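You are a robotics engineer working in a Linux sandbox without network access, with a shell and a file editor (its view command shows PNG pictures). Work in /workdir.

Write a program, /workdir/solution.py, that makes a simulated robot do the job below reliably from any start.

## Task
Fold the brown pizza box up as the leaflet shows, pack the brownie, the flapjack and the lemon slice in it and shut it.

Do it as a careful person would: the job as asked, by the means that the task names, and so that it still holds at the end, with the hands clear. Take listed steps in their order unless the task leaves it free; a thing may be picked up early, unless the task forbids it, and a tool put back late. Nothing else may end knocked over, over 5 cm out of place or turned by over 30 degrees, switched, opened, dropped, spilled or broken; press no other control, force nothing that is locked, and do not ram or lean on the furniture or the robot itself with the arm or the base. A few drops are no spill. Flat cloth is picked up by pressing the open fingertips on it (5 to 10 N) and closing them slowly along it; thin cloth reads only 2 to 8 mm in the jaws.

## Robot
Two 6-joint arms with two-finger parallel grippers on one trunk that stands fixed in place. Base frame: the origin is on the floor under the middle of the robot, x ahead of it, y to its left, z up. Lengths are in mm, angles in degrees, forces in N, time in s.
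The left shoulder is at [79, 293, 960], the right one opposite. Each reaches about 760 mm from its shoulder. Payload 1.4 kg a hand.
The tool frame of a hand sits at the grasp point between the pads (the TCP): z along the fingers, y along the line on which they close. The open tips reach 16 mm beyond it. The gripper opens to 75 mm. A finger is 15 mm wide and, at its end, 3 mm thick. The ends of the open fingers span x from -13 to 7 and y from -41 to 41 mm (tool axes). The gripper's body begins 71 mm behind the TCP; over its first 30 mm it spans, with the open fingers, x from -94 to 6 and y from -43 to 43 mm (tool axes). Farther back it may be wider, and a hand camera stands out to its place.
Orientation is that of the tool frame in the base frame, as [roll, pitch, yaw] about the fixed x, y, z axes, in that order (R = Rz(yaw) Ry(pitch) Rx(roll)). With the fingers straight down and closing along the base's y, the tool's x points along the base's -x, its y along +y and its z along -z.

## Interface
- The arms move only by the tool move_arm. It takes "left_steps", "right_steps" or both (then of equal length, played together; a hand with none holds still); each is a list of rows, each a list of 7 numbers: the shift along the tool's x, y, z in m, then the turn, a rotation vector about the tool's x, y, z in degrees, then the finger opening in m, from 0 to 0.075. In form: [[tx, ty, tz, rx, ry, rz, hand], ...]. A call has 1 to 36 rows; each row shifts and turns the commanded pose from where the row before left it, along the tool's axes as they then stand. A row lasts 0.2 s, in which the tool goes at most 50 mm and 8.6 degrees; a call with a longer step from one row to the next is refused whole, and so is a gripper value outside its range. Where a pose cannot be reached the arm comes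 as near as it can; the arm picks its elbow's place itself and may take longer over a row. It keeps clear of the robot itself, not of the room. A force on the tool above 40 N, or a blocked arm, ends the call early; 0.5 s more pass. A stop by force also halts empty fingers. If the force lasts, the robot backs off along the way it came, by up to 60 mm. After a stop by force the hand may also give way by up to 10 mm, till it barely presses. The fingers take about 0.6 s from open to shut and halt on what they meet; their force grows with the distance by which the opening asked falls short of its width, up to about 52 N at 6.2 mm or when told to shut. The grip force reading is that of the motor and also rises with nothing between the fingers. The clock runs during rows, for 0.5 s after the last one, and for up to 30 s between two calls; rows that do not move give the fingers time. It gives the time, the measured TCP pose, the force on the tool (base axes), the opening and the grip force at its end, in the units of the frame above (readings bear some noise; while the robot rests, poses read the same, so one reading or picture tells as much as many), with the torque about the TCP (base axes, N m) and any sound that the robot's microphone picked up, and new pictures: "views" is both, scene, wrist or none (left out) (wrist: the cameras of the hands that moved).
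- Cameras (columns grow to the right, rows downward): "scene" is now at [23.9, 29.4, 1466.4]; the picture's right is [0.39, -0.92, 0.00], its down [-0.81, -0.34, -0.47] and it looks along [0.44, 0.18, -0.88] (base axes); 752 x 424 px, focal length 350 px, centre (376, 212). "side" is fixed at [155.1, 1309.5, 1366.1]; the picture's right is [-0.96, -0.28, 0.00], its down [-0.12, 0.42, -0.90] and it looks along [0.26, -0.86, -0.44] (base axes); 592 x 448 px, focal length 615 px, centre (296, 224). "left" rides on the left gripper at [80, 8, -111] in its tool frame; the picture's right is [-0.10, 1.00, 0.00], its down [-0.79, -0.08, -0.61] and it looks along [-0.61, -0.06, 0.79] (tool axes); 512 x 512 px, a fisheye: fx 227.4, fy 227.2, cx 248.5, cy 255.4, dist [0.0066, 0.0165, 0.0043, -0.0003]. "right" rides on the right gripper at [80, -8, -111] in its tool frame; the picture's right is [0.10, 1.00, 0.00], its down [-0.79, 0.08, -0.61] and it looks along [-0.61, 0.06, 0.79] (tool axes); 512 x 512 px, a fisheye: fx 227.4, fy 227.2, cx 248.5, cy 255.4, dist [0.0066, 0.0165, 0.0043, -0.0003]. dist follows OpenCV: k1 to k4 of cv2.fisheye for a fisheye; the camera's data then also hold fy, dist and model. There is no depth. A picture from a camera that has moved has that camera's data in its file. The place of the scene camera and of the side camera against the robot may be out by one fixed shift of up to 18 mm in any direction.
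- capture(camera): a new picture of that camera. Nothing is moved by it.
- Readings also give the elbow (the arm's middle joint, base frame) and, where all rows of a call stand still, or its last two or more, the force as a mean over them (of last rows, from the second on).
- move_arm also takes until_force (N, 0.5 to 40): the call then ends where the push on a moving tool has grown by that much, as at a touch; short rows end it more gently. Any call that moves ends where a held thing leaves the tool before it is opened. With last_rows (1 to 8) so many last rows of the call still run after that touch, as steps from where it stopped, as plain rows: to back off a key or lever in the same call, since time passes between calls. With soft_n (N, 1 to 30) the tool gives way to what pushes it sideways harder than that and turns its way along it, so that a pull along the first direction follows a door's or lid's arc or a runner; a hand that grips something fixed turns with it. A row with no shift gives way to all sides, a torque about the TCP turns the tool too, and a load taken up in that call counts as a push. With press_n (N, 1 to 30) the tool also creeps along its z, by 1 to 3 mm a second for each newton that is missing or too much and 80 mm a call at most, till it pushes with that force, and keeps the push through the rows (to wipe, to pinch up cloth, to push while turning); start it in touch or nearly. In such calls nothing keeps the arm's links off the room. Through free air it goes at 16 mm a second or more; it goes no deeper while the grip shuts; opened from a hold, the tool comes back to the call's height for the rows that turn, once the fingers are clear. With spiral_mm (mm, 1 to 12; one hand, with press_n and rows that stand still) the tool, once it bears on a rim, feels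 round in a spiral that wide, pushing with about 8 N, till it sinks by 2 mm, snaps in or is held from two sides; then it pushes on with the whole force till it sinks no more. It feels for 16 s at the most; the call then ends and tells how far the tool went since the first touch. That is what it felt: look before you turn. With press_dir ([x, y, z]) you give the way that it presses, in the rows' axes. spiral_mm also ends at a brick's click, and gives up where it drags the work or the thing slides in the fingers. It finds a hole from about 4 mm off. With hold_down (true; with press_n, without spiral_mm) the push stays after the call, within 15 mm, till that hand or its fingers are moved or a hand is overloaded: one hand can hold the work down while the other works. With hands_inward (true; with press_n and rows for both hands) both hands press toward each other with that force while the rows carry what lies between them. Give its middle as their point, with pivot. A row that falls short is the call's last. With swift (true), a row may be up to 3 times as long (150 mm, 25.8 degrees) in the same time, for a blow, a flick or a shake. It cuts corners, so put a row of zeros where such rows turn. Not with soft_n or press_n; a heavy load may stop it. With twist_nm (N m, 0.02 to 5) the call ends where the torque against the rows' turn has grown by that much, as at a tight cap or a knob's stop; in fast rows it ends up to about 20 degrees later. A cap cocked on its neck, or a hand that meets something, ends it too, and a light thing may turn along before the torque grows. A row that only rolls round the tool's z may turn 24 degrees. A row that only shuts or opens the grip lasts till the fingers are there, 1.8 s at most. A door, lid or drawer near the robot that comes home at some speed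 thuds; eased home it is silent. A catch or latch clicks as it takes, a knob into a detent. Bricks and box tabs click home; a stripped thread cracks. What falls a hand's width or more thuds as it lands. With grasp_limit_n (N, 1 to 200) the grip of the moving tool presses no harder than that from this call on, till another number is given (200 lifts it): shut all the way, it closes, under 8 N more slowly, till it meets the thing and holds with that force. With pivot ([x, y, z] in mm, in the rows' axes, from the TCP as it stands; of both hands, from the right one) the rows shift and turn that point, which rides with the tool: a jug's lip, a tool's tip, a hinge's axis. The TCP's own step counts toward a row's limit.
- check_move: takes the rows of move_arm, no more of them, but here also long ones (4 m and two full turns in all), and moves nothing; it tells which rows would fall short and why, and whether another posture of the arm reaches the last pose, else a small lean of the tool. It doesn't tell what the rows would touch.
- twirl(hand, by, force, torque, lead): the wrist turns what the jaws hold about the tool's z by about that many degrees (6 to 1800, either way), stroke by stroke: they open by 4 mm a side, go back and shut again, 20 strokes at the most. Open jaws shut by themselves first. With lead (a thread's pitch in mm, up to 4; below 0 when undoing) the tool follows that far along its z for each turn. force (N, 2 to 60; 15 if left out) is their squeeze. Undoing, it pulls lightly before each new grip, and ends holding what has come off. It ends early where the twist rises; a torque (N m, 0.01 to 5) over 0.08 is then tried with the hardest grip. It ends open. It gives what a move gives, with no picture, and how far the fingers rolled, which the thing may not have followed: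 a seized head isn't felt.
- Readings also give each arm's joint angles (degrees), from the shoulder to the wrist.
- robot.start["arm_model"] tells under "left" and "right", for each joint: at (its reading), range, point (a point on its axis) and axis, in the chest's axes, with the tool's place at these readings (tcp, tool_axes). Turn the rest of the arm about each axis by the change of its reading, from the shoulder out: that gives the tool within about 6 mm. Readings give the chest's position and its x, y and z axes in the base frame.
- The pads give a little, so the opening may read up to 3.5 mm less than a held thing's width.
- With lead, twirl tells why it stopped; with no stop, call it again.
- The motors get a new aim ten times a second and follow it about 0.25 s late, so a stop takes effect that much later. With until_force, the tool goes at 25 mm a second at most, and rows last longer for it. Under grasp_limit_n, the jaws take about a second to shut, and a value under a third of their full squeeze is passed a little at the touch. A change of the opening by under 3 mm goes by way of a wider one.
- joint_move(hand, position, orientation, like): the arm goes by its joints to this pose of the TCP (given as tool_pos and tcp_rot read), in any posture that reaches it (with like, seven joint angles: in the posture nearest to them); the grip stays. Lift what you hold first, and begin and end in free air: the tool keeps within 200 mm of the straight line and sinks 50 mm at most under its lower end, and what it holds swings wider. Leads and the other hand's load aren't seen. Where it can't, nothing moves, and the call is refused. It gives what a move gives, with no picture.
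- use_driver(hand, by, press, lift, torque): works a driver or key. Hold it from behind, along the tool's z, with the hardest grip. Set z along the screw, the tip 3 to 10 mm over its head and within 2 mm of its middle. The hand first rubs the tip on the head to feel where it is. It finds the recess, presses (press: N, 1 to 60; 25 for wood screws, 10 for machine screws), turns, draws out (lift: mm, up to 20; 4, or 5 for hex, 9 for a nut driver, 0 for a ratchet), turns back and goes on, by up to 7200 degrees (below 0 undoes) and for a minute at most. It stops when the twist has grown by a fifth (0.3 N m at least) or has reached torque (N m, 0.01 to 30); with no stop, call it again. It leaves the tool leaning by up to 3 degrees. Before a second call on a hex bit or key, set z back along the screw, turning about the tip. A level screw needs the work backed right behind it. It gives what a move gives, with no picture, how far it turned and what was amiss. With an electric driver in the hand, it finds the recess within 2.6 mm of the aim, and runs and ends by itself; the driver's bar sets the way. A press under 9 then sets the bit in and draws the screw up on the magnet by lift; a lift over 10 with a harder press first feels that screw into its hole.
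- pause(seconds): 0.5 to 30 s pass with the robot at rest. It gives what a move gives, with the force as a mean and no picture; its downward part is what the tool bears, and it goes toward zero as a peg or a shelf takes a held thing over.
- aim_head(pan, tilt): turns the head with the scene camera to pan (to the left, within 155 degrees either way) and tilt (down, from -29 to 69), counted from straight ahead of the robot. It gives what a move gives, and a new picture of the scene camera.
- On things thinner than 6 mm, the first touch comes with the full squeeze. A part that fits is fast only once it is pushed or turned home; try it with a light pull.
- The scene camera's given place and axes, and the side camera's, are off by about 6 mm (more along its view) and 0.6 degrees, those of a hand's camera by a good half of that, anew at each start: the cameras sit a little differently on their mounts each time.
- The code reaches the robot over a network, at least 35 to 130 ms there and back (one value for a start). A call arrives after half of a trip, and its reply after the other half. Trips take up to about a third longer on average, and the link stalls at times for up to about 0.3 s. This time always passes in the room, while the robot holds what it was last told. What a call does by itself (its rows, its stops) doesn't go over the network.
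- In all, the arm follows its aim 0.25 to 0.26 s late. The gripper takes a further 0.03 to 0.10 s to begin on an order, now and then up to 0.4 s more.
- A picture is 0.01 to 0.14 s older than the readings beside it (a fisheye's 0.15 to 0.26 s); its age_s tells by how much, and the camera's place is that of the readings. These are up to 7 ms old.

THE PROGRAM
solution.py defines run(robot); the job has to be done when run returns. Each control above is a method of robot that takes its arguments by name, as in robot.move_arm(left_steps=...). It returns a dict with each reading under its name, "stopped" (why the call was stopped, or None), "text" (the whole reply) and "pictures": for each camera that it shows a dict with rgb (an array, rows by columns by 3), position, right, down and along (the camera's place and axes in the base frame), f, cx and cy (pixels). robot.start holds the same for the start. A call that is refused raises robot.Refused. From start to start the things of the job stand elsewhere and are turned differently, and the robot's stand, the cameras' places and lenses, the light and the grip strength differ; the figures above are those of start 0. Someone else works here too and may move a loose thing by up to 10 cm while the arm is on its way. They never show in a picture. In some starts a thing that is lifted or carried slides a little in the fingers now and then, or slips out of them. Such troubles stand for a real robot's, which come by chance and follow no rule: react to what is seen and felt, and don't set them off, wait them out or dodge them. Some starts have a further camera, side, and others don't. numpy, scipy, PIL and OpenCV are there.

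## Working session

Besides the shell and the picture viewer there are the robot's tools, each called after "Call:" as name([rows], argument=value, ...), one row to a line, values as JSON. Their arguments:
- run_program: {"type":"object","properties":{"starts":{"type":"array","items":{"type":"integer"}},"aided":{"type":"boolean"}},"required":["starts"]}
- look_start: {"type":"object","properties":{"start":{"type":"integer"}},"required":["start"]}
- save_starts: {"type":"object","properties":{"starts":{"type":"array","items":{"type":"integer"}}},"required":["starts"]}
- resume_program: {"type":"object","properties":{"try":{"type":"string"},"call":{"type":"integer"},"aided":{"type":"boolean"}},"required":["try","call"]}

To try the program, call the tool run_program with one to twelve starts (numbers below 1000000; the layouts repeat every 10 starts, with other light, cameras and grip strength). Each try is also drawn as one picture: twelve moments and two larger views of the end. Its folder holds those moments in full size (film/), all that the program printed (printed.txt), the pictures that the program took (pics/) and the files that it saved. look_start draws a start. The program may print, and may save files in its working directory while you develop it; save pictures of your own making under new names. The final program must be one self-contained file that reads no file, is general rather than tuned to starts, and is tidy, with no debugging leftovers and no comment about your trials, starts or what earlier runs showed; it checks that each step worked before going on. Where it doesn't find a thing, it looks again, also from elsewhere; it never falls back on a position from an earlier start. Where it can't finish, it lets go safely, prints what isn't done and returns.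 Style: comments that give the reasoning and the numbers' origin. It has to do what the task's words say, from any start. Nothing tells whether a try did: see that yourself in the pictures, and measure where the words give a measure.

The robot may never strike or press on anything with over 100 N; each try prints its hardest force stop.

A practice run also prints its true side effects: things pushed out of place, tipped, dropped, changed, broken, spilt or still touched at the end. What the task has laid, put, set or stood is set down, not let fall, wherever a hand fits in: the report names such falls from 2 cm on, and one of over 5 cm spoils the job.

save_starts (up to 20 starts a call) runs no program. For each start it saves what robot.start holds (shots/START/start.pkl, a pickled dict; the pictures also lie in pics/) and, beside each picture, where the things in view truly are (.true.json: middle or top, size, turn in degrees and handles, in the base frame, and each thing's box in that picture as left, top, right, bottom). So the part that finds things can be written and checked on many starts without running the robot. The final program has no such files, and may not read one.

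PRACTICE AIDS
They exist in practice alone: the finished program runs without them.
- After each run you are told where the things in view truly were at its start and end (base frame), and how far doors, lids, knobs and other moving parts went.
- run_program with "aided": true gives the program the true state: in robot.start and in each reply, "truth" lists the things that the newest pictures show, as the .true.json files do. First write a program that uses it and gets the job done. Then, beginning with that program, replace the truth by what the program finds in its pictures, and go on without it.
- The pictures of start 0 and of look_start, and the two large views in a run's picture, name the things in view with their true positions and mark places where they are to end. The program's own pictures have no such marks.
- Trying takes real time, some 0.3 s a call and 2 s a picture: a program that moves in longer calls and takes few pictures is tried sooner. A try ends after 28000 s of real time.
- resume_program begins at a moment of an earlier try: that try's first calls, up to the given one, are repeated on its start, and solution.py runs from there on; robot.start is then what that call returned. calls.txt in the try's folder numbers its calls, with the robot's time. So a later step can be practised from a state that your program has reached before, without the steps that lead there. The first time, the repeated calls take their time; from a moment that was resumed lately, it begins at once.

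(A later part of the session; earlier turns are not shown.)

```bash
cd /workdir; cat dev/b_box.py dev/c_see.py dev/d_job0.py dev/z_dev.py; cat mk lg dev/vw dev/dry
```

```text
# ---------------------------------------------------------------- the box

CARD = 2.9
BASE_W, BASE_L, WALL = 91.6, 96.6, 53.0


def whole(half):
    return half + [(-x, y) for x, y in half[::-1]]


def make_panels():
    """The flat blank in its own frame: x across, y from the front wall to the lid, z up from
    the card's middle. Each panel: its parent, a point on its crease, the crease's axis (a
    positive turn folds it up), and its outline, anticlockwise."""
    P = {'base': (None, (0, 0), (0, 0), whole([(91.6, -96.6), (91.6, 96.6)])),
         'front': ('base', (0, -96.6), (-1, 0), whole([(91.6, -149.6), (91.6, -96.6)])),
         'top': ('front', (0, -149.6), (-1, 0), whole([(88.5, -156.5), (88.5, -149.6)])),
         'inner': ('top', (0, -156.5), (-1, 0), whole([(34, -207.6), (34, -210.7), (68, -210.7), (68, -207.6),
                                                      (86.7, -207.6), (88.5, -156.5)])),
         'back': ('base', (0, 96.6), (1, 0), whole([(90.3, 96.6), (90.3, 149.5)])),
         'lid': ('back', (0, 149.5), (1, 0), whole([(87, 149.5), (87, 333)])),
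         'flap': ('lid', (0, 333), (1, 0), whole([(82.4, 333), (70.8, 378.8)]))}
    for name, s in (('+', 1), ('-', -1)):
        def own(points):
            return [(s * x, y) for x, y in points][::s]
        P['side' + name] = ('base', (91.6 * s, 0), (0, -s), own([(91.6, -93.1), (144.8, -93.1), (144.8, 93.1), (91.6, 93.1)]))
        P['front ear' + name] = ('side' + name, (0, -93.1), (-1, 0),
                                 own([(93.5, -153.2), (133.2, -153.2), (142.9, -133.7), (142.9, -93.1), (93.5, -93.1)]))
        P['back ear' + name] = ('side' + name, (0, 93.1), (1, 0),
                                own([(93.5, 93.1), (142.9, 93.1), (142.9, 133.7), (133.2, 153.4), (93.5, 153.4)]))
        P['wing' + name] = ('lid', (87 * s, 0), (0, -s), own([(87, 156), (99, 160.5), (111, 169), (122.5, 185),
                                                              (132.5, 205), (132.5, 310), (87, 326.8)]))
    return {n: (parent, vec(*at, 0), vec(*axis, 0), np.c_[np.array(line, float), np.zeros(len(line))])
            for n, (parent, at, axis, line) in P.items()}


PANELS = make_panels()
CREASES = [n for n in PANELS if n != 'base']


def panel_poses(angles):
    """Each panel's turn and shift from the flat blank, in the box's frame."""
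    out = {'base': (np.eye(3), np.zeros(3))}
    for name in CREASES:
        parent, at, axis, _ = PANELS[name]
        R, t = out[parent]
        Q = turn(axis * angles[name])
        out[name] = (R @ Q, R @ (at - Q @ at) + t)
    return out


class Box:
    """Where the box lies on the table and how far each crease is folded."""

    def __init__(self, x, y, yaw):
        self.place = vec(x, y, yaw)
        self.angles = dict.fromkeys(CREASES, 0.0)

    @property
    def R(self):
        return turn(UP * self.place[2])

    def at(self, *p):
        """A point of the box's frame in the room."""
        return vec(*self.place[:2], TABLE + CARD / 2) + self.R @ vec(*p)

    def local(self, p):
        return (p - self.at(0, 0, 0)) @ self.R


def edge_samples(step=6.0):
    """Points along the panels' free edges: panel, place and outward direction in the flat blank."""
    names, points, normals = [], [], []
    for name, (parent, _, _, line) in PANELS.items():
        joined = [n for n in PANELS if PANELS[n][0] == name] + ([name] if parent else [])
        for a, b in zip(line, np.roll(line, -1, 0)):
            length = np.linalg.norm(b - a)
            if length < 12 or any(np.linalg.norm(np.cross(np.array([a, b]) - PANELS[n][1], PANELS[n][2])) < 0.1
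                                  for n in joined):
                continue
            for t in np.linspace(3.5, length - 3.5, max(2, int(length / step))):
                names.append(name)
                points.append(a + (b - a) * t / length)
                normals.append(np.cross(b - a, UP) / length)
    return np.array(names), np.array(points), np.array(normals)


EDGE_PANEL, EDGE_AT, EDGE_OUT = edge_samples()


def crease(box, name, along=0.0):
    """A crease in the room: the point `along` mm from its middle (counted in the blank's x or y),
    its axis, and the parent panel's outward direction and normal."""
    parent, at, axis, line = PANELS[name]
    R, t = panel_poses(box.angles)[parent]
    run = abs(axis)
    on = line[np.linalg.norm(np.cross(line - at, axis), axis=1) < 0.1] @ run
    p = at + run * ((on.min() + on.max()) / 2 + along)
    return box.at(*(R @ p + t)), box.R @ R @ axis, box.R @ R @ np.cross(UP, axis), box.R @ R @ UP


# ---------------------------------------------------------------- seeing

class View:
    """A picture with its camera's place p and axes R (columns: right, down, along)."""

    def __init__(self, picture):
        self.lens = {k: v for k, v in picture.items() if k in ('f', 'fy', 'cx', 'cy', 'dist')}
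        self.lens['cx'] -= 0.5       # the arrays count from a pixel's middle, the lens from its corner
        self.lens['cy'] -= 0.9
        self.p = vec(*picture['position'])
        self.R = Rotation.from_matrix(np.c_[picture['right'], picture['down'], picture['along']]).as_matrix()
        self.rgb = gaussian_filter(np.asarray(picture['rgb'], np.float32), (0.6, 0.6, 0))
        # The log of red over blue: a colour cast shifts it by the same amount everywhere.
        self.warmth = np.log((self.rgb[..., 0] + 4) / (self.rgb[..., 2] + 4))

    def pixels(self, P, change=None):
        p, R = (self.p, self.R) if change is None else (self.p + change[:3], turn(change[3:]) @ self.R)
        x, y, z = np.moveaxis((P - p) @ R, -1, 0)
        L = self.lens
        if 'dist' in L:
            r = np.hypot(x, y) + 1e-9
            t = np.arctan2(r, z)
            s = t * np.polyval([*L['dist'][::-1], 1], t * t) / r
        else:
            s = 1 / np.maximum(z, 1e-3)
        return np.stack([L['cx'] + L['f'] * x * s, L['cy'] + L.get('fy', L['f']) * y * s], -1)

    def ray(self, u, v):
        L = self.lens
        x, y = (u - L['cx']) / L['f'], (v - L['cy']) / L.get('fy', L['f'])
        if 'dist' not in L:
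            return self.R @ unit((x, y, 1))
        t = r = np.hypot(x, y) + 1e-9
        for _ in range(12):
            t = r / np.polyval([*L['dist'][::-1], 1], t * t)
        return self.R @ vec(np.sin(t) * x / r, np.sin(t) * y / r, np.cos(t))

    def shows(self, uv):
        h, w = self.warmth.shape
        ok = (uv[..., 0] > 4) & (uv[..., 0] < w - 5) & (uv[..., 1] > 4) & (uv[..., 1] < h - 5)
        if 'dist' in self.lens:
            ok &= np.hypot(uv[..., 0] - self.lens['cx'], uv[..., 1] - self.lens['cy']) < 248
        return ok

    def shift(self, change):
        self.p, self.R = self.p + change[:3], turn(change[3:]) @ self.R


def sample(image, uv):
    return map_coordinates(image, [uv[..., 1], uv[..., 0]], order=1, mode='nearest')


def across(view, P, along, out, change=None):
    """Pixels of edge points, and the unit direction across each edge, outward, in the picture."""
    uv = view.pixels(P, change)
    t = view.pixels(P + along, change) - uv
    m = np.c_[t[:, 1], -t[:, 0]] / (np.linalg.norm(t, axis=1)[:, None] + 1e-9)
    return uv, m * np.where(np.sum(m * (view.pixels(P + out, change) - uv), 1) < 0, -1, 1)[:, None]


def peak(score, offsets):
    """Where each row of scores is highest, between samples, and how high."""
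    k, rows = score.argmax(1), np.arange(len(score))
    inner = k.clip(1, score.shape[1] - 2)
    a, b, c = score[rows, inner - 1], score[rows, inner], score[rows, inner + 1]
    return offsets[inner] + 0.25 * (a - c) / np.minimum(a - 2 * b + c, -1e-6), np.where(k == inner, b, 0)


def outline_steps(view, uv, m, reach):
    """Looks across each edge for the step from brown card to the paler, greyer table."""
    s = np.arange(-reach - 3, reach + 3.01, 0.5)
    X = uv[:, None] + s[None, :, None] * m[:, None]
    warm, blue = sample(view.warmth, X), sample(view.rgb[..., 2], X)
    score = ((blue[:, 7:-5] - blue[:, 5:-7]) * (warm[:, :-12] - warm[:, 12:] > 0.2)
             * (blue[:, 12:] > 1.25 * blue[:, :-12]))
    d, height = peak(score, s[6:-6])
    return uv + d[:, None] * m, (height > 2) & view.shows(uv)


def fit_camera(view, box, first=22):
    """Moves a camera until the flat blank's outline falls on its picture. Returns the fit's
    information matrix, or None where the outline is not there."""
    out = EDGE_OUT @ box.R.T
    P = EDGE_AT @ box.R.T + box.at(0, 0, 0)
    P[:, 2] += np.where(np.sum((view.p - P) * out, 1) > 0, -CARD / 2, CARD / 2)   # a near edge shows its foot
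    prior = vec(20, 20, 20, 6, 6, 6) / 0.3
    x = np.zeros(6)
    for reach in [r for r in (30, 22, 14, 8, 5, 3) if r <= first]:
        uv, m = across(view, P, np.cross(UP, out), out, x)
        found, ok = outline_steps(view, uv, m, reach)
        fit = least_squares(lambda x: np.r_[np.sum((view.pixels(P[ok], x) - found[ok]) * m[ok], 1), x / prior],
                            x, loss='cauchy', f_scale=max(0.5, reach / 6))
        x = fit.x
    if np.sum(abs(fit.fun[:-6]) < 0.7) < max(60, 0.65 * ok.sum()):
        return None
    view.shift(x)
    return fit.jac.T @ fit.jac


def tip_offset(view, p, R, gap):
    """How far the fingers' ends lie from where the camera's data put them (tool axes).
    Each finger's end is the topmost point of a dark shape; it is the corner at x = 7."""
    rays = []
    half = gap / 2 + 1.5
    for s in (-1, 1):
        guess = view.pixels(p + R @ vec(7, s * half, 16))
        u, v = np.meshgrid(np.arange(-14, 14, 0.25), np.arange(-14, 14, 0.25))
        grey = sample(view.rgb[..., 0], np.stack([u + guess[0], v + guess[1]], -1))
        dark, light = np.percentile(grey, 3), np.median(grey[:40])
        shape = grey < (dark + light) / 2
        count, label = cv2.connectedComponents(shape.astype(np.uint8))
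        if light < 1.7 * dark or not shape[-1].any():
            return None
        shape = label == np.bincount(label[-1][shape[-1]]).argmax()
        top = np.nonzero(shape.any(1))[0][0]
        if top < 4 or top > 96:
            return None
        rays.append(view.ray(guess[0] + u[top:top + 4][shape[top:top + 4]].mean(), guess[1] + v[top, 0]))
    far = np.linalg.lstsq(np.c_[-rays[0], rays[1]], 2 * half * R[:, 1], rcond=None)[0]
    return R.T @ (view.p + (far[0] * rays[0] + far[1] * rays[1]) / 2 - p) - vec(7, 0, 16)


# How far an arm's faults may be expected to go: joint zeros, base, camera (degrees and mm).
FAULT_SIZE = vec(1.5, 1.5, 1.5, 2.5, 2, 2.5, 6, 6, 6, 1, 1, 1, 4, 4, 4, 1, 1, 2)


def calibrate(arms, box, sightings):
    """Fits both arms' faults and the blank's place to the hand cameras' views of the blank."""
    def misfit(x):
        seen, out = Box(*x[36:]), []
        for hand, q, way, (lens_p, lens_R), (p_in_box, R_in_box), weight in sightings:
            p, R = arms[hand].mount(q, way, x[:18] if hand == 'left' else x[18:36])
            out.append(weight @ np.r_[p + R @ lens_p - seen.at(*p_in_box), turn_of(R @ lens_R @ (seen.R @ R_in_box).T)])
        return np.r_[np.ravel(out), x[:36] / np.tile(FAULT_SIZE, 2), (x[36:] - box.place) / 30]

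    fit = least_squares(misfit, np.r_[arms['left'].fault, arms['right'].fault, box.place], loss='soft_l1', f_scale=2)
    arms['left'].fault, arms['right'].fault, box.place = fit.x[:18], fit.x[18:36], fit.x[36:]
    return fit.fun[:-39].reshape(-1, 6)


# ---------------------------------------------------------------- the job

def heading(deg):
    return vec(cosd(deg), sind(deg), 0)


def hand_axes(hand, p, out=0.0, aside=0.0, roll=0.0):
    """Fingers down at p, leaning away from the shoulder by `out`, to the left by `aside`, and rolled."""
    e = unit((np.asarray(p) - (60, 300 * SIDE[hand], 0)) * (1, 1, 0))
    z = np.tan(np.radians(out)) * e + np.tan(np.radians(aside)) * np.cross(UP, e) - UP
    return frame(z, -e) @ turn(UP * roll)


class Eyes(Body):
    """Adds the cameras."""

    def hand_view(self, hand):
        """A picture from a hand's camera, placed by what is known of the arm's faults."""
        arm = self.arms[hand]
        view = View(self.call('capture', camera=hand)['pictures'][hand])
        _, _, p, R = links(hand, arm.q)
        view.mount = R.T @ (view.p - p), R.T @ view.R
        p, R = arm.mount(arm.q, arm.way, arm.fault)
        view.p, view.R, view.tool = p + R @ view.mount[0], R @ view.mount[1], (p, R)
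        return view

    def park_way(self, hand):
        p = vec(270, 430 * SIDE[hand], 960)
        return Way(p, hand_axes(hand, p, 5), speed=45, free=True)

    def survey(self):
        """Each hand looks at the flat blank from several postures; that gives the arms' faults."""
        sightings = []
        for hand in HANDS:
            arm, tips = self.arms[hand], []
            s = SIDE[hand]
            for dx, dy, z, out, aside, roll in ((-60, 60, 150, 5, 0, 0), (-20, -40, 100, 30, -20, 50),
                                               (20, 40, 90, 35, 20, 0), (-40, 100, 110, 10, 20, -50),
                                               (-80, 0, 90, -5, -15, -20), (-50, -60, 120, 25, 10, 60)):
                p = self.box.at(dx, s * dy + 30, z)
                for lean in np.arange(out, 60, 4):
                    R = hand_axes(hand, p, lean, s * aside, s * roll)
                    if arm.solve(p, R)[1] > 12:
                        break
                    p = p - 8 * unit((p - (60, 300 * s, 0)) * (1, 1, 0))
                self.move(**{hand: Way(p, R, 75, free=True)}, rest=2)
                view = self.hand_view(hand)
                tip = tip_offset(view, *view.tool, arm.opening)
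                if tip is not None:
                    tips.append(tip)
                info = fit_camera(view, self.box)
                LOG(hand, 'tip', tip, 'fit', info is not None)
                if info is None:
                    continue
                # A picture's own scatter (half a pixel), and what the arm's model cannot follow.
                spread = np.linalg.inv(info) * 0.25 + np.diag(vec(0.4, 0.4, 0.4, 0.1, 0.1, 0.1) ** 2)
                sightings.append((hand, arm.q.copy(), arm.way.copy(), view.mount,
                                  (self.box.local(view.p), self.box.R.T @ view.R),
                                  np.linalg.inv(np.linalg.cholesky(spread))))
                if len(sightings) % 6 == 1:
                    keep = self.box.place.copy()
                    calibrate(self.arms, self.box, sightings)
                    self.refresh()
            arm.fingers = np.median(tips, 0)
            self.refresh()
            self.move(**{hand: [Way(arm.aim[0] + 50 * UP, arm.aim[1]), self.park_way(hand)]})
        r = calibrate(self.arms, self.box, sightings)
        self.refresh()
        LOG('resid', r.std(0), 'box', self.box.place, [(a.fault, a.fingers) for a in self.arms.values()])

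    def refresh(self):
        """After a change in an arm's model: the same joints now mean another pose."""
        for arm in self.arms.values():
            arm.aim = arm.pose(arm.aim_q + PLAY * arm.way)


import pickle, base64, copy, traceback, time
np.set_printoptions(precision=1, suppress=True, linewidth=220)
_log = None
def LOG(*a):
    global _log
    if _log is None: _log = open('log.txt', 'w')
    print(*[round(float(x), 1) if isinstance(x, (float, np.floating)) else x for x in a], file=_log, flush=True)
TRUE_NAMES = {'left side': 'side-', 'right side': 'side+', 'left front ear': 'front ear-', 'right front ear': 'front ear+',
              'left back ear': 'back ear-', 'right back ear': 'back ear+', 'front wall': 'front', 'wall top': 'top',
              'inner wall': 'inner', 'back wall': 'back', 'lid': 'lid', 'lid flap': 'flap', 'left lid wing': 'wing-', 'right lid wing': 'wing+'}
class Counted:
    def __init__(s, robot, n):
        s._r, s.n, s.start, s.Refused, s.truth, s.fresh, s.truths = robot, n, robot.start, robot.Refused, {}, set(), {}
        s.take(robot.start)
    def take(s, r):
        if r.get('truth'):
            s.fresh = set()
            for t in r['truth']:
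                n = t['name'].replace('brown pizza box', '').strip() or 'box'
                n = TRUE_NAMES.get(n, n); s.truth[n] = t; s.fresh.add(n)
    def __getattr__(s, k):
        f = getattr(s._r, k)
        def g(**a):
            r = f(**a); s.n += 1; s.take(r)
            ex = [l for l in r['text'].split('\n') if not l.startswith(('left_', 'right_', 'time_s', 'chest', 'head', 'left joints', 'right joints'))]
            ex = [l for l in ex if not l.startswith('stops so far')]
            if ex and k == 'move_arm': LOG('   #', s.n, ex)
            return r
        return g
def show(j, tag='', cam=None):
    """logs the truth"""
    r = j.robot
    if cam: j.call('capture', camera=cam)
    b = r.truth.get('box')
    LOG('T', r.n, tag, b and (b['centre'], b['yaw'], b['tilt']), {n: round(t['now']) for n, t in r.truth.items() if 'now' in t and n in r.fresh and abs(t['now']) > .5})
def where(j, h, tag=''):
    a = j.arms[h]
    LOG(' ', j.robot.n, tag, h[0], 'at', j.box.local(a.pose()[0]), 'miss', j.miss(h) @ j.box.R, 'off', (links(h, a.told)[2] - links(h, a.q)[2]).round(), 'F', a.force @ j.box.R, 'gap', a.opening)
def mark(j, name):
    d = {k: v for k, v in j.__dict__.items() if k not in ('robot', 'last')}
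    def plain(v):
        if isinstance(v, (Arm, Box)): return ('OBJ', type(v).__name__, plain(v.__dict__))
        if isinstance(v, dict): return {k: plain(x) for k, x in v.items()}
        return v
    pickle.dump((j.robot.n, plain(d), j.robot.truth), open('mark_%s.pkl' % name.replace(' ', '_'), 'wb'))
    LOG('== MARK', name, 'call', j.robot.n, 't', j.last['time_s'])
def make(cls, robot):
    if RESUME is None: return cls(Counted(robot, 0))
    n, d, truth = pickle.loads(base64.b64decode(RESUME))
    def obj(v):
        if isinstance(v, tuple) and len(v) == 3 and isinstance(v[0], str) and v[0] == 'OBJ':
            o = object.__new__(globals()[v[1]]); o.__dict__.update(obj(v[2])); return o
        if isinstance(v, dict): return {k: obj(x) for k, x in v.items()}
        return v
    j = object.__new__(cls); j.__dict__.update(obj(d)); j.robot = Counted(robot, n); j.last = robot.start
    for a in j.arms.values(): a.push = np.r_[a.push, 0, 0, 0][:6]
    j.robot.truth = {**truth, **j.robot.truth}
    return j
def true_box(j):
    """aided: box pose and angles from the truth"""
    r = j.robot; t = r.truth.get('box')
    if t and 'box' in r.fresh: j.box.place = vec(t['centre'][0], t['centre'][1], t['yaw']) + getattr(j, 'gauge', (-5.3, 6.6, .65))
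    for n, t in r.truth.items():
        if n in j.box.angles and n in r.fresh: j.box.angles[n] = t['now']
def fingers(j, h, tag):
    a = j.arms[h]; p, R = a.pose(); b = j.box; o = R[:, 1] * a.opening / 2
    LOG('  ', j.robot.n, tag, 'grip', j.last[h + '_grasp_force'], 'gap', a.opening, 'tips', b.local(p - o), b.local(p + o), 'z', R[:, 2] @ b.R * 100, 'F', a.force @ b.R, 'lag', a.told - a.q)
#!/usr/bin/env python3
# mk [-r RUN MARK] files... : joins dev files into solution.py
import sys,pickle,base64,py_compile,glob
a=sys.argv[1:]; res=None
if a[0]=='-r':
    f=glob.glob(f'/workdir/runs/{a[1]}*/mark_{a[2]}.pkl')[0]; b=open(f,'rb').read(); res=base64.b64encode(b).decode(); print('resume',f.split('/')[3],'call',pickle.loads(b)[0]); a=a[3:]
s=''.join(open('/workdir/dev/'+f).read() for f in ['a_core.py','b_box.py','c_see.py','d_job0.py']+a[:-1]+['z_dev.py']+a[-1:])
s+='\nRESUME = %r\n'%res
open('/workdir/solution.py','w').write(s); py_compile.compile('/workdir/solution.py',doraise=True)
#!/bin/bash
cut -c1-${1:-200} $(ls -d /workdir/runs/* | tail -1)/log.txt | sed 's/  */ /g; s/\[ /[/g; s/ \]/]/g'
#!/usr/bin/env python3
# vw RUN [-c x0,y0,x1,y1] [-k scale] [-n cols] names|all|cam : sheet of a run's pictures
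import sys,glob,os,cv2,numpy as np
a=sys.argv[1:]; run=sorted(glob.glob('/workdir/runs/*'))[-1] if a[0]=='.' else sorted(glob.glob(f'/workdir/runs/{a[0]}*'))[-1]; a=a[1:]
crop=None;k=1;n=3
while a and a[0][0]=='-':
    if a[0]=='-c': crop=list(map(int,a[1].split(',')))
    if a[0]=='-k': k=float(a[1])
    if a[0]=='-n': n=int(a[1])
    a=a[2:]
fs=[]
for x in a: fs+=sorted(glob.glob(f'{run}/film/*.png')) if x=='film' else sorted(glob.glob(f'{run}/pics/{int(x):03d}_*.png')) if x.isdigit() else [f for f in sorted(glob.glob(f'{run}/pics/*{x}*.png')) if '/000_' not in f]
ims=[]
for f in fs:
    im=cv2.imread(f)
    if 'left' in f or 'right' in f: im=im[::-1,::-1]
    if crop: im=im[crop[1]:crop[3],crop[0]:crop[2]]
    im=cv2.resize(np.ascontiguousarray(im),None,fx=k,fy=k,interpolation=cv2.INTER_CUBIC if k>1 else cv2.INTER_AREA)
    im=(255*(im/max(np.percentile(im,99),1)).clip(0,1)**.8).astype(np.uint8)
    cv2.putText(im,os.path.basename(f)[:-4],(3,14),0,.5,(0,255,255),1); ims.append(im)
H=max(i.shape[0] for i in ims);W=max(i.shape[1] for i in ims)
ims=[np.pad(i,((0,H-i.shape[0]),(0,W-i.shape[1]),(0,0))) for i in ims]; n=min(n,len(ims))
while len(ims)%n: ims.append(ims[0]*0)
cv2.imwrite('/workdir/tmp/a.png',np.vstack([np.hstack(ims[i:i+n]) for i in range(0,len(ims),n)])); print(run,[os.path.basename(f)[:-4] for f in fs])
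#!/usr/bin/env python3
# runs solution.py against a robot that is always where it was aimed
import sys,os,pickle; sys.path.insert(0,'/workdir'); os.chdir('/workdir/tmp')
import solution as S, numpy as np
st=pickle.load(open('/workdir/shots/4/start.pkl','rb'))
class Rb:
    start=st; Refused=Exception
rooms={}; low={}
def call(self,name,**a):
    self.robot.n+=1
    for h,arm in self.arms.items():
        arm.q=arm.aim_q+S.PLAY*arm.way; arm.opening=arm.gap
    return {**st,'stopped':None}
def call2(self,name,**a):
    r=call(self,name,**a); return r
S.Body.call=call2
o=S.Arm.order
def order(self,p,R,push):
    r=self.solve(p,R)[1]
    if r<13:
        import traceback; k=(self.hand,)+tuple(f'{f.name}:{f.lineno}' for f in traceback.extract_stack() if f.name not in('<module>','move','orders','order','<dictcomp>'))[-3:]
        if r<low.get(k,(99,))[0]: low[k]=(round(r),p.round(),self.solve(p,R)[0].round())
    rooms[self.hand]=min(rooms.get(self.hand,99),r); q=o(self,p,R,push)
    rooms[self.hand+'lag']=max(rooms.get(self.hand+'lag',0),abs(q-self.aim_q).max()); return q
S.Arm.order=order
try: S.run(Rb())
finally:
    for k,v in low.items(): print(*k,*v)
print('dry ok')
```

```bash
cd /workdir; cat dev/plan.py dev/util.py; ls runs | tail -5; ls runs/051_start4; ls start0 start0/pics
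```

```text
import sys; sys.path.insert(0,'/workdir')
exec(''.join(open('/workdir/dev/'+f).read() for f in ['a_core.py','b_box.py','c_see.py','d_job0.py']))
np.set_printoptions(precision=1, suppress=True, linewidth=220)
def hull(g):
    P=[]
    for s in (-1,1):
        P+=[(7,s*(g/2+22),-72,0),(-50,s*(g/2+15),-50,0),(-92,s*(g/2+15),-72,0),(6,s*42,-85,0),(-94,s*42,-85,0),(-44,s*42,-85,0),(6,s*42,-105,0),(-94,s*42,-105,0),(7,s*(g/2+12),-36,0),(-25,s*(g/2+9),-25,0)]
    P+=[(86,0,-133,18),(50,0,-135,8),(15,0,-135,8),(-44,0,-135,30),(-44,0,-165,30),(-44,0,-195,32),(-80,0,-115,15)]
    return np.array(P,float)
def balls(hand,p,R,g=3):
    q,room=joints_for(hand,p-R@TIP,R)
    P,A,_,_=links(hand,q); H=hull(g)
    out=[np.c_[p+H[:,:3]@R.T,H[:,3]]]
    d=unit(P[4]-P[3]); o=np.cross(A[3],d); 
    o=-o if o@unit(P[3]-P[2])<0 else o
    e=[(*(P[4]+o*60),38),(*P[3],42)]
    for t in np.linspace(0,1,7): e.append((*(P[2]+(P[3]-P[2])*t+(0,0,45*(1-t))),42))
    for t in np.linspace(0,1,7): e.append((*(P[1]+(P[2]-P[1])*t),45))
    return np.r_[out[0],np.array(e)],room,q
def to_box(B,box,skip=()):
    best=(1e9,'')
    for n,(R,t) in panel_poses(box.angles).items():
        if n in skip: continue
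        L=(box.local(B[:,:3])-t)@R; line=PANELS[n][3]
        d=(np.linalg.norm(L-np.clip(L,line.min(0),line.max(0)),axis=1)-B[:,3]-1.5).min()
        best=min(best,(d,n))
    return best
def apart(B1,B2):
    return (np.linalg.norm(B1[:,None,:3]-B2[None,:,:3],axis=2)-B1[:,None,3]-B2[None,:,3]).min()
def fold_axes(box,name,lean,flip,pitch):
    C,A,O,N=crease(box,name)
    return turn(A*lean)@frame(-N,A*flip)@turn((0,pitch,0))
def commanded(hand,p,R,push):
    q,_=joints_for(hand,p-R@TIP,R); P,A,tcp,ax=links(hand,q)
    q=q+np.cross(A,(p-P)/1000)@push/STIFF; _,_,tcp,ax=links(hand,q)
    return tcp+ax@TIP,ax
def plate(B):
    return (np.linalg.norm(B[:,:3]-np.clip(B[:,:3],(-100,-440,800),(163,440,850)),axis=1)-B[:,3]).min()
def path_balls(hand,path):
    """path: (p,R,gap,push)"""
    act=[];cmd=[];room=99
    for p,R,g,F in path:
        B,r,q=balls(hand,p,R,g); act.append(B); C,r2,_=balls(hand,*commanded(hand,p,R,F),g); cmd.append(C); room=min(room,r,r2+5)
    return np.vstack(act),np.vstack(cmd),room
def holders(hand,box,spots,F,boxes,leans=(0,15,25,35,45),asides=(-25,0,25),rolls=(-90,-45,0,45,90)):
    out=[]
    for X,Y in spots:
      for lean in leans:
        for aside in asides:
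          for roll in rolls:
            p=box.at(X,Y,2); R=hand_axes(hand,p,lean,aside,roll)
            if joints_for(hand,p-R@TIP,R)[1]<12 or np.degrees(np.arccos(-R[2,2]))>46: continue
            a,c,room=path_balls(hand,[(p,R,0,F)])
            low=a[a[:,2]-a[:,3]<830]
            m=min(room*2,2*min(to_box(low,bx,skip=('base','front','top','inner','lid','back','flap','wing+','wing-'))[0] for bx in boxes),plate(c),3*((a[:,2]-a[:,3]).min()-TABLE))
            if m>10: out.append((m,a,c,(X,Y,lean,aside,roll)))
    return out
def pick(works,holds):
    best=(-99,)
    for m0,a0,c0,tag0 in works:
        for m,a,c,tag in holds:
            if min(m,m0)<=best[0]: continue
            s=min(m,m0,apart(a0,a),apart(c0,c)+10)
            if s>best[0]: best=(round(s),tag0,tag)
    return best
def with_angles(box,**k):
    b=Box(*box.place); b.angles.update(box.angles); b.angles.update(k); return b
import json, numpy as np, cv2, pickle, glob
np.set_printoptions(precision=2,suppress=True,linewidth=200)
def load(p):
    p=p[:-4] if p.endswith('.png') else p
    c=json.load(open(p+'.json')); c['rgb']=cv2.imread(p+'.png')[:,:,::-1].copy()
    for k in ('position','right','down','along'): c[k]=np.array(c[k],float)
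    return c
def proj(c,P):
    P=np.asarray(P,float); d=P-c['position']
    x,y,z=d@c['right'],d@c['down'],d@c['along']
    if 'dist' in c:
        r=np.hypot(x,y)+1e-9; t=np.arctan2(r,z); k=c['dist']; t2=t*t
        s=t*(1+t2*(k[0]+t2*(k[1]+t2*(k[2]+t2*k[3]))))/r
        return np.stack([c['cx']+c['f']*x*s,c['cy']+c['fy']*y*s],-1)
    return np.stack([c['cx']+c['f']*x/z,c['cy']+c['f']*y/z],-1)
def ray(c,u,v):
    x=(u-c['cx'])/c['f']; y=(v-c['cy'])/c.get('fy',c['f'])
    if 'dist' in c:
        rd=np.hypot(x,y)+1e-9; t=rd;k=c['dist']
        for _ in range(20): t2=t*t; t=rd/(1+t2*(k[0]+t2*(k[1]+t2*(k[2]+t2*k[3]))))
        d=np.sin(t)*(x*c['right']+y*c['down'])/rd+np.cos(t)*c['along']
    else: d=x*c['right']+y*c['down']+c['along']
    return d/np.linalg.norm(d)
def onz(c,u,v,z):
    d=ray(c,u,v); return c['position']+d*(z-c['position'][2])/d[2]
def plane(c,o,ex,ey,nx,ny):
    i,j=np.meshgrid(np.arange(nx),np.arange(ny))
    uv=proj(c,np.asarray(o)+i[...,None]*np.asarray(ex)+j[...,None]*np.asarray(ey)).astype(np.float32)
    return cv2.remap(c['rgb'],uv[...,0],uv[...,1],cv2.INTER_CUBIC)
def save(n,im): cv2.imwrite('/workdir/tmp/'+n+'.png',np.ascontiguousarray(im[:,:,::-1]))
def grid(ims,n):
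    ims=list(ims)
    while len(ims)%n: ims.append(ims[0]*0)
    return np.vstack([np.hstack(ims[i:i+n]) for i in range(0,len(ims),n)])
047_start4
048_start4
049_start4
050_start4
051_start4
calls.txt
film
film.png
log.txt
mark_B.pkl
mark_C.pkl
mark_D.pkl
mark_E.pkl
mark_F.pkl
pics
printed.txt
solution.py
start0:
pics

start0/pics:
000_left.json
000_left.png
000_right.json
000_right.png
000_scene.json
000_scene.png
000_side.json
000_side.png
```

```bash
cd /workdir; ./lg 170 | head -70; cat runs/051_start4/printed.txt | tail -5
```

```text
 46 engaged r at [-139.8 -44.2 -0.] miss [8. 0.8 1.4] off [62. 38. 10.] F [-11.8 0.2 3.5] gap 0.0
 47 lifted r at [-53.8 -45.7 48.9] miss [81.4 -0.7 10.3] off [2. -2. -3.] F [-4.7 0.9 0.2] gap 0.0
T 48 lifted ([424.0, 102.0, 741.0], 33.0, 0) {'side-': 3}
 50 under r at [-140.5 -44.8 1.7] miss [7.2 0.2 1.6] off [41. 23. 11.] F [-9.2 0.6 2.1] gap 0.0
T 51 under ([424.0, 102.0, 741.0], 33.0, 0) {'side-': 3}
 52 second r at [-76.5 -45.5 52.4] miss [50.5 -0.5 18.2] off [4. -2. -5.] F [-5.1 0.1 0.6] gap 0.0
T 53 second ([424.0, 102.0, 741.0], 33.0, 0) {'side-': 4}
 60 engaged r at [-140.5 -45.7 0.1] miss [7.3 -0.7 1.6] off [62. 40. 10.] F [-11.8 0.4 3.5] gap 0.0
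 61 lifted r at [-129.3 -45.8 30.6] miss [5.8 -0.8 -7.9] off [63. 37. 14.] F [-15.1 0.7 1.] gap 0.0
T 62 lifted ([424.0, 102.0, 741.0], 33.0, 0) {'side-': 38}
 64 under r at [-139.5 -45.4 1.8] miss [8.2 -0.4 1.7] off [40. 23. 11.] F [-9.2 0.5 2.5] gap 0.0
T 65 under ([424.0, 102.0, 741.0], 33.0, 0) {'side-': 16}
 66 second r at [-111.5 -45.6 36.9] miss [15.5 -0.6 2.8] off [33. 17. 10.] F [-9.7 0.2 1.3] gap 0.0
T 67 second ([424.0, 102.0, 741.0], 33.0, 0) {'side-': 66}
 68 over r at [-85.9 -48. 29.1] miss [-13.5 -3. -9.1] off [20. 5. -8.] F [-9.5 0.9 2.9] gap 0.0
T 69 over ([424.0, 102.0, 741.0], 33.0, 0) {'side-': 99}
 70 down r at [-88.7 -50.2 7.] miss [-32.4 -5.2 -15.] off [27. 11. -11.] F [-9.9 -0.4 5.9] gap 0.0
T 71 down ([424.0, 102.0, 741.0], 33.0, 0) {'side-': 108}
T 74 set ([424.0, 102.0, 741.0], 33.0, 0) {'side-': 64}
T 78 look ([424.0, 102.0, 741.0], 33.0, 0) {'side-': 64}
[418.7 108.6 33.6]
== MARK B call 78 t 161.2
 84 engaged l at [143.7 51.8 2.] miss [-4.1 -3.2 3.5] off [-65. -22. -16.] F [11.9 -2.9 3.5] gap 0.0
 85 lifted l at [137.5 50.9 25.8] miss [2.4 -4.1 -12.7] off [-78. -23. 1.] F [15.4 -4. -1.1] gap 0.0
T 86 lifted ([424.0, 102.0, 741.0], 33.0, 0) {'side-': 64, 'side+': 26}
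 88 under l at [145.2 50.6 3.4] miss [-2.4 -4.4 3.3] off [-40. -18. -4.] F [5.4 1. 0.6] gap 0.0
T 89 under ([424.0, 102.0, 741.0], 33.0, 0) {'side-': 64, 'side+': 8}
 90 second l at [135.7 50.2 27.2] miss [8.7 -4.8 -6.9] off [-49. -23. 8.] F [13.1 -4.4 -1.] gap 0.0
T 91 second ([424.0, 102.0, 741.0], 33.0, 0) {'side-': 64, 'side+': 36}
 92 over l at [75.7 53.7 30.2] miss [3.3 -1.3 -8.1] off [-22. -11. -1.] F [7.5 -3.7 3.2] gap 0.0
T 93 over ([424.0, 102.0, 741.0], 33.0, 0) {'side-': 64, 'side+': 125}
 94 down l at [70.3 52.9 24.5] miss [14. -2.1 2.4] off [-30. -12. -21.] F [5.9 -2.1 9.5] gap 0.0
T 95 down ([424.0, 102.0, 741.0], 33.0, 0) {'side-': 64, 'side+': 138, 'back ear+': -5, 'front ear+': -5}
T 98 set ([424.0, 102.0, 741.0], 33.0, 0) {'side-': 64, 'side+': 82, 'back ear+': -1, 'front ear+': -1}
T 102 look ([425.0, 102.0, 741.0], 33.0, 0) {'side-': 64, 'side+': 82, 'back ear+': -1, 'front ear+': -1}
[419.7 108.6 33.6]
== MARK C call 102 t 216.7
 104 slid l at [27.3 136.1 3.5] miss [-17.7 1.1 2.1] off [7. -2. -28.] F [-6.4 1. 10.4] gap 0.2
 104 slid r at [-32.2 -166.7 4.] miss [7.8 3.3 1.1] off [-22. -7. -11.] F [4.3 1.9 4.7] gap 0.0
T 107 look ([432.0, 109.0, 742.0], 8.0, 0) {'side-': 63, 'side+': 69, 'back ear+': -1, 'top': 1, 'front ear+': -1}
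[426.7 115.6 8.7]
 109 slid l at [34.9 138.2 3.2] miss [-10.1 3.2 1.7] off [1. 4. -26.] F [-6. 0.1 10.] gap 0.5
 109 slid r at [-28.8 -169.4 3.9] miss [11.2 0.6 2.4] off [-15. 3. -14.] F [3.7 -0.5 6.7] gap 0.0
T 112 look ([430.0, 110.0, 742.0], 6.0, 0) {'side-': 63, 'side+': 69, 'back ear+': -1, 'front ear+': -1}
[424.7 116.6 6.7]
 114 slid l at [33.4 139.3 3.5] miss [-11.6 4.3 2.1] off [3. 3. -26.] F [-5.4 0.3 10.4] gap 0.0
 114 slid r at [-29. -171.2 4.1] miss [11. -1.2 2.7] off [-15. 5. -14.] F [5.7 0.9 6.7] gap 0.0
T 117 look ([429.0, 111.0, 742.0], 5.0, 0) {'side-': 63, 'side+': 69, 'back ear+': -1, 'front ear+': -1}
[423.7 117.6 5.7]
== MARK D call 117 t 256.2
 121 38.8 l at [75.8 128.2 36.8] miss [-7.2 -3.3 -5.6] off [-3. -10. 12.] F [6.6 1. -2.4] gap 0.0
T 122 ([430.0, 111.0, 741.0], 5.0, 0) {'side-': 63, 'side+': 93, 'back ear+': 35, 'front ear+': -1}
 123 88.8 l at [62. 98.1 44.3] miss [-0. -5.4 -6.1] off [0. -11. 13.] F [6.9 0.4 -2.2] gap 0.0
T 124 ([430.0, 111.0, 741.0], 5.0, 0) {'side-': 63, 'side+': 88, 'back ear+': 98, 'front ear+': -1}
 125 138.8 l at [78.2 58.7 48.1] miss [7.7 -7.2 0.9] off [2. -5. -3.] F [-5.6 2.8 0.4] gap 0.0
T 126 ([430.0, 111.0, 741.0], 5.0, 0) {'side-': 63, 'side+': 76, 'back ear+': 149, 'front ear+': -1}
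T 129 set ([430.0, 111.0, 741.0], 5.0, 0) {'side-': 63, 'side+': 76, 'back ear+': 88, 'front ear+': -1}
 131 40.2 l at [-80. 125.4 45.] miss [4.8 -4.8 -0.2] off [10. -3. 2.] F [-4.9 2. -0.5] gap 0.0
T 132 ([430.0, 111.0, 741.0], 5.0, 0) {'side-': 78, 'back ear-': 44, 'side+': 76, 'front ear+': -1}
 133 90.2 l at [-69.5 97.3 53.] miss [-3.2 -5. -1.7] off [5. -6. 2.] F [-3.5 3.1 0.6] gap 0.0
T 134 ([430.0, 111.0, 741.0], 5.0, 0) {'side-': 70, 'back ear-': 96, 'side+': 76, 'back ear+': 88, 'front ear+': -1}
 135 140.2 l at [-87.3 65.2 45.1] miss [-13.6 -1.4 -5.9] off [-6. -3. -4.] F [-0.5 1.6 1.4] gap 0.0
T 136 ([430.0, 111.0, 741.0], 5.0, 0) {'side-': 56, 'back ear-': 145, 'side+': 76, 'back ear+': 88, 'front ear+': -1}
T 139 set ([430.0, 111.0, 741.0], 5.0, 0) {'side-': 56, 'back ear-': 86, 'side+': 76, 'back ear+': 88}
T 143 look ([430.0, 111.0, 741.0], 5.0, 0) {'side-': 56, 'back ear-': 86, 'side+': 76, 'back ear+': 88}
[424.7 117.6 5.7]
== MARK E call 143 t 313.2
 146 39.5 r at [73.5 -124.1 38.4] miss [-5.4 7. -2.] off [-4. 5. 12.] F [7.7 2. -2.1] gap 0.2
T 147 ([430.0, 111.0, 741.0], 5.0, 0) {'side-': 56, 'back ear-': 86, 'side+': 92, 'back ear+': 88, 'front ear+': 45}
 148 89.5 r at [54.4 -95.8 42.7] miss [-3.1 7.1 -3.1] off [3. 9. 12.] F [-1.4 -2.1 -0.5] gap 0.2
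```

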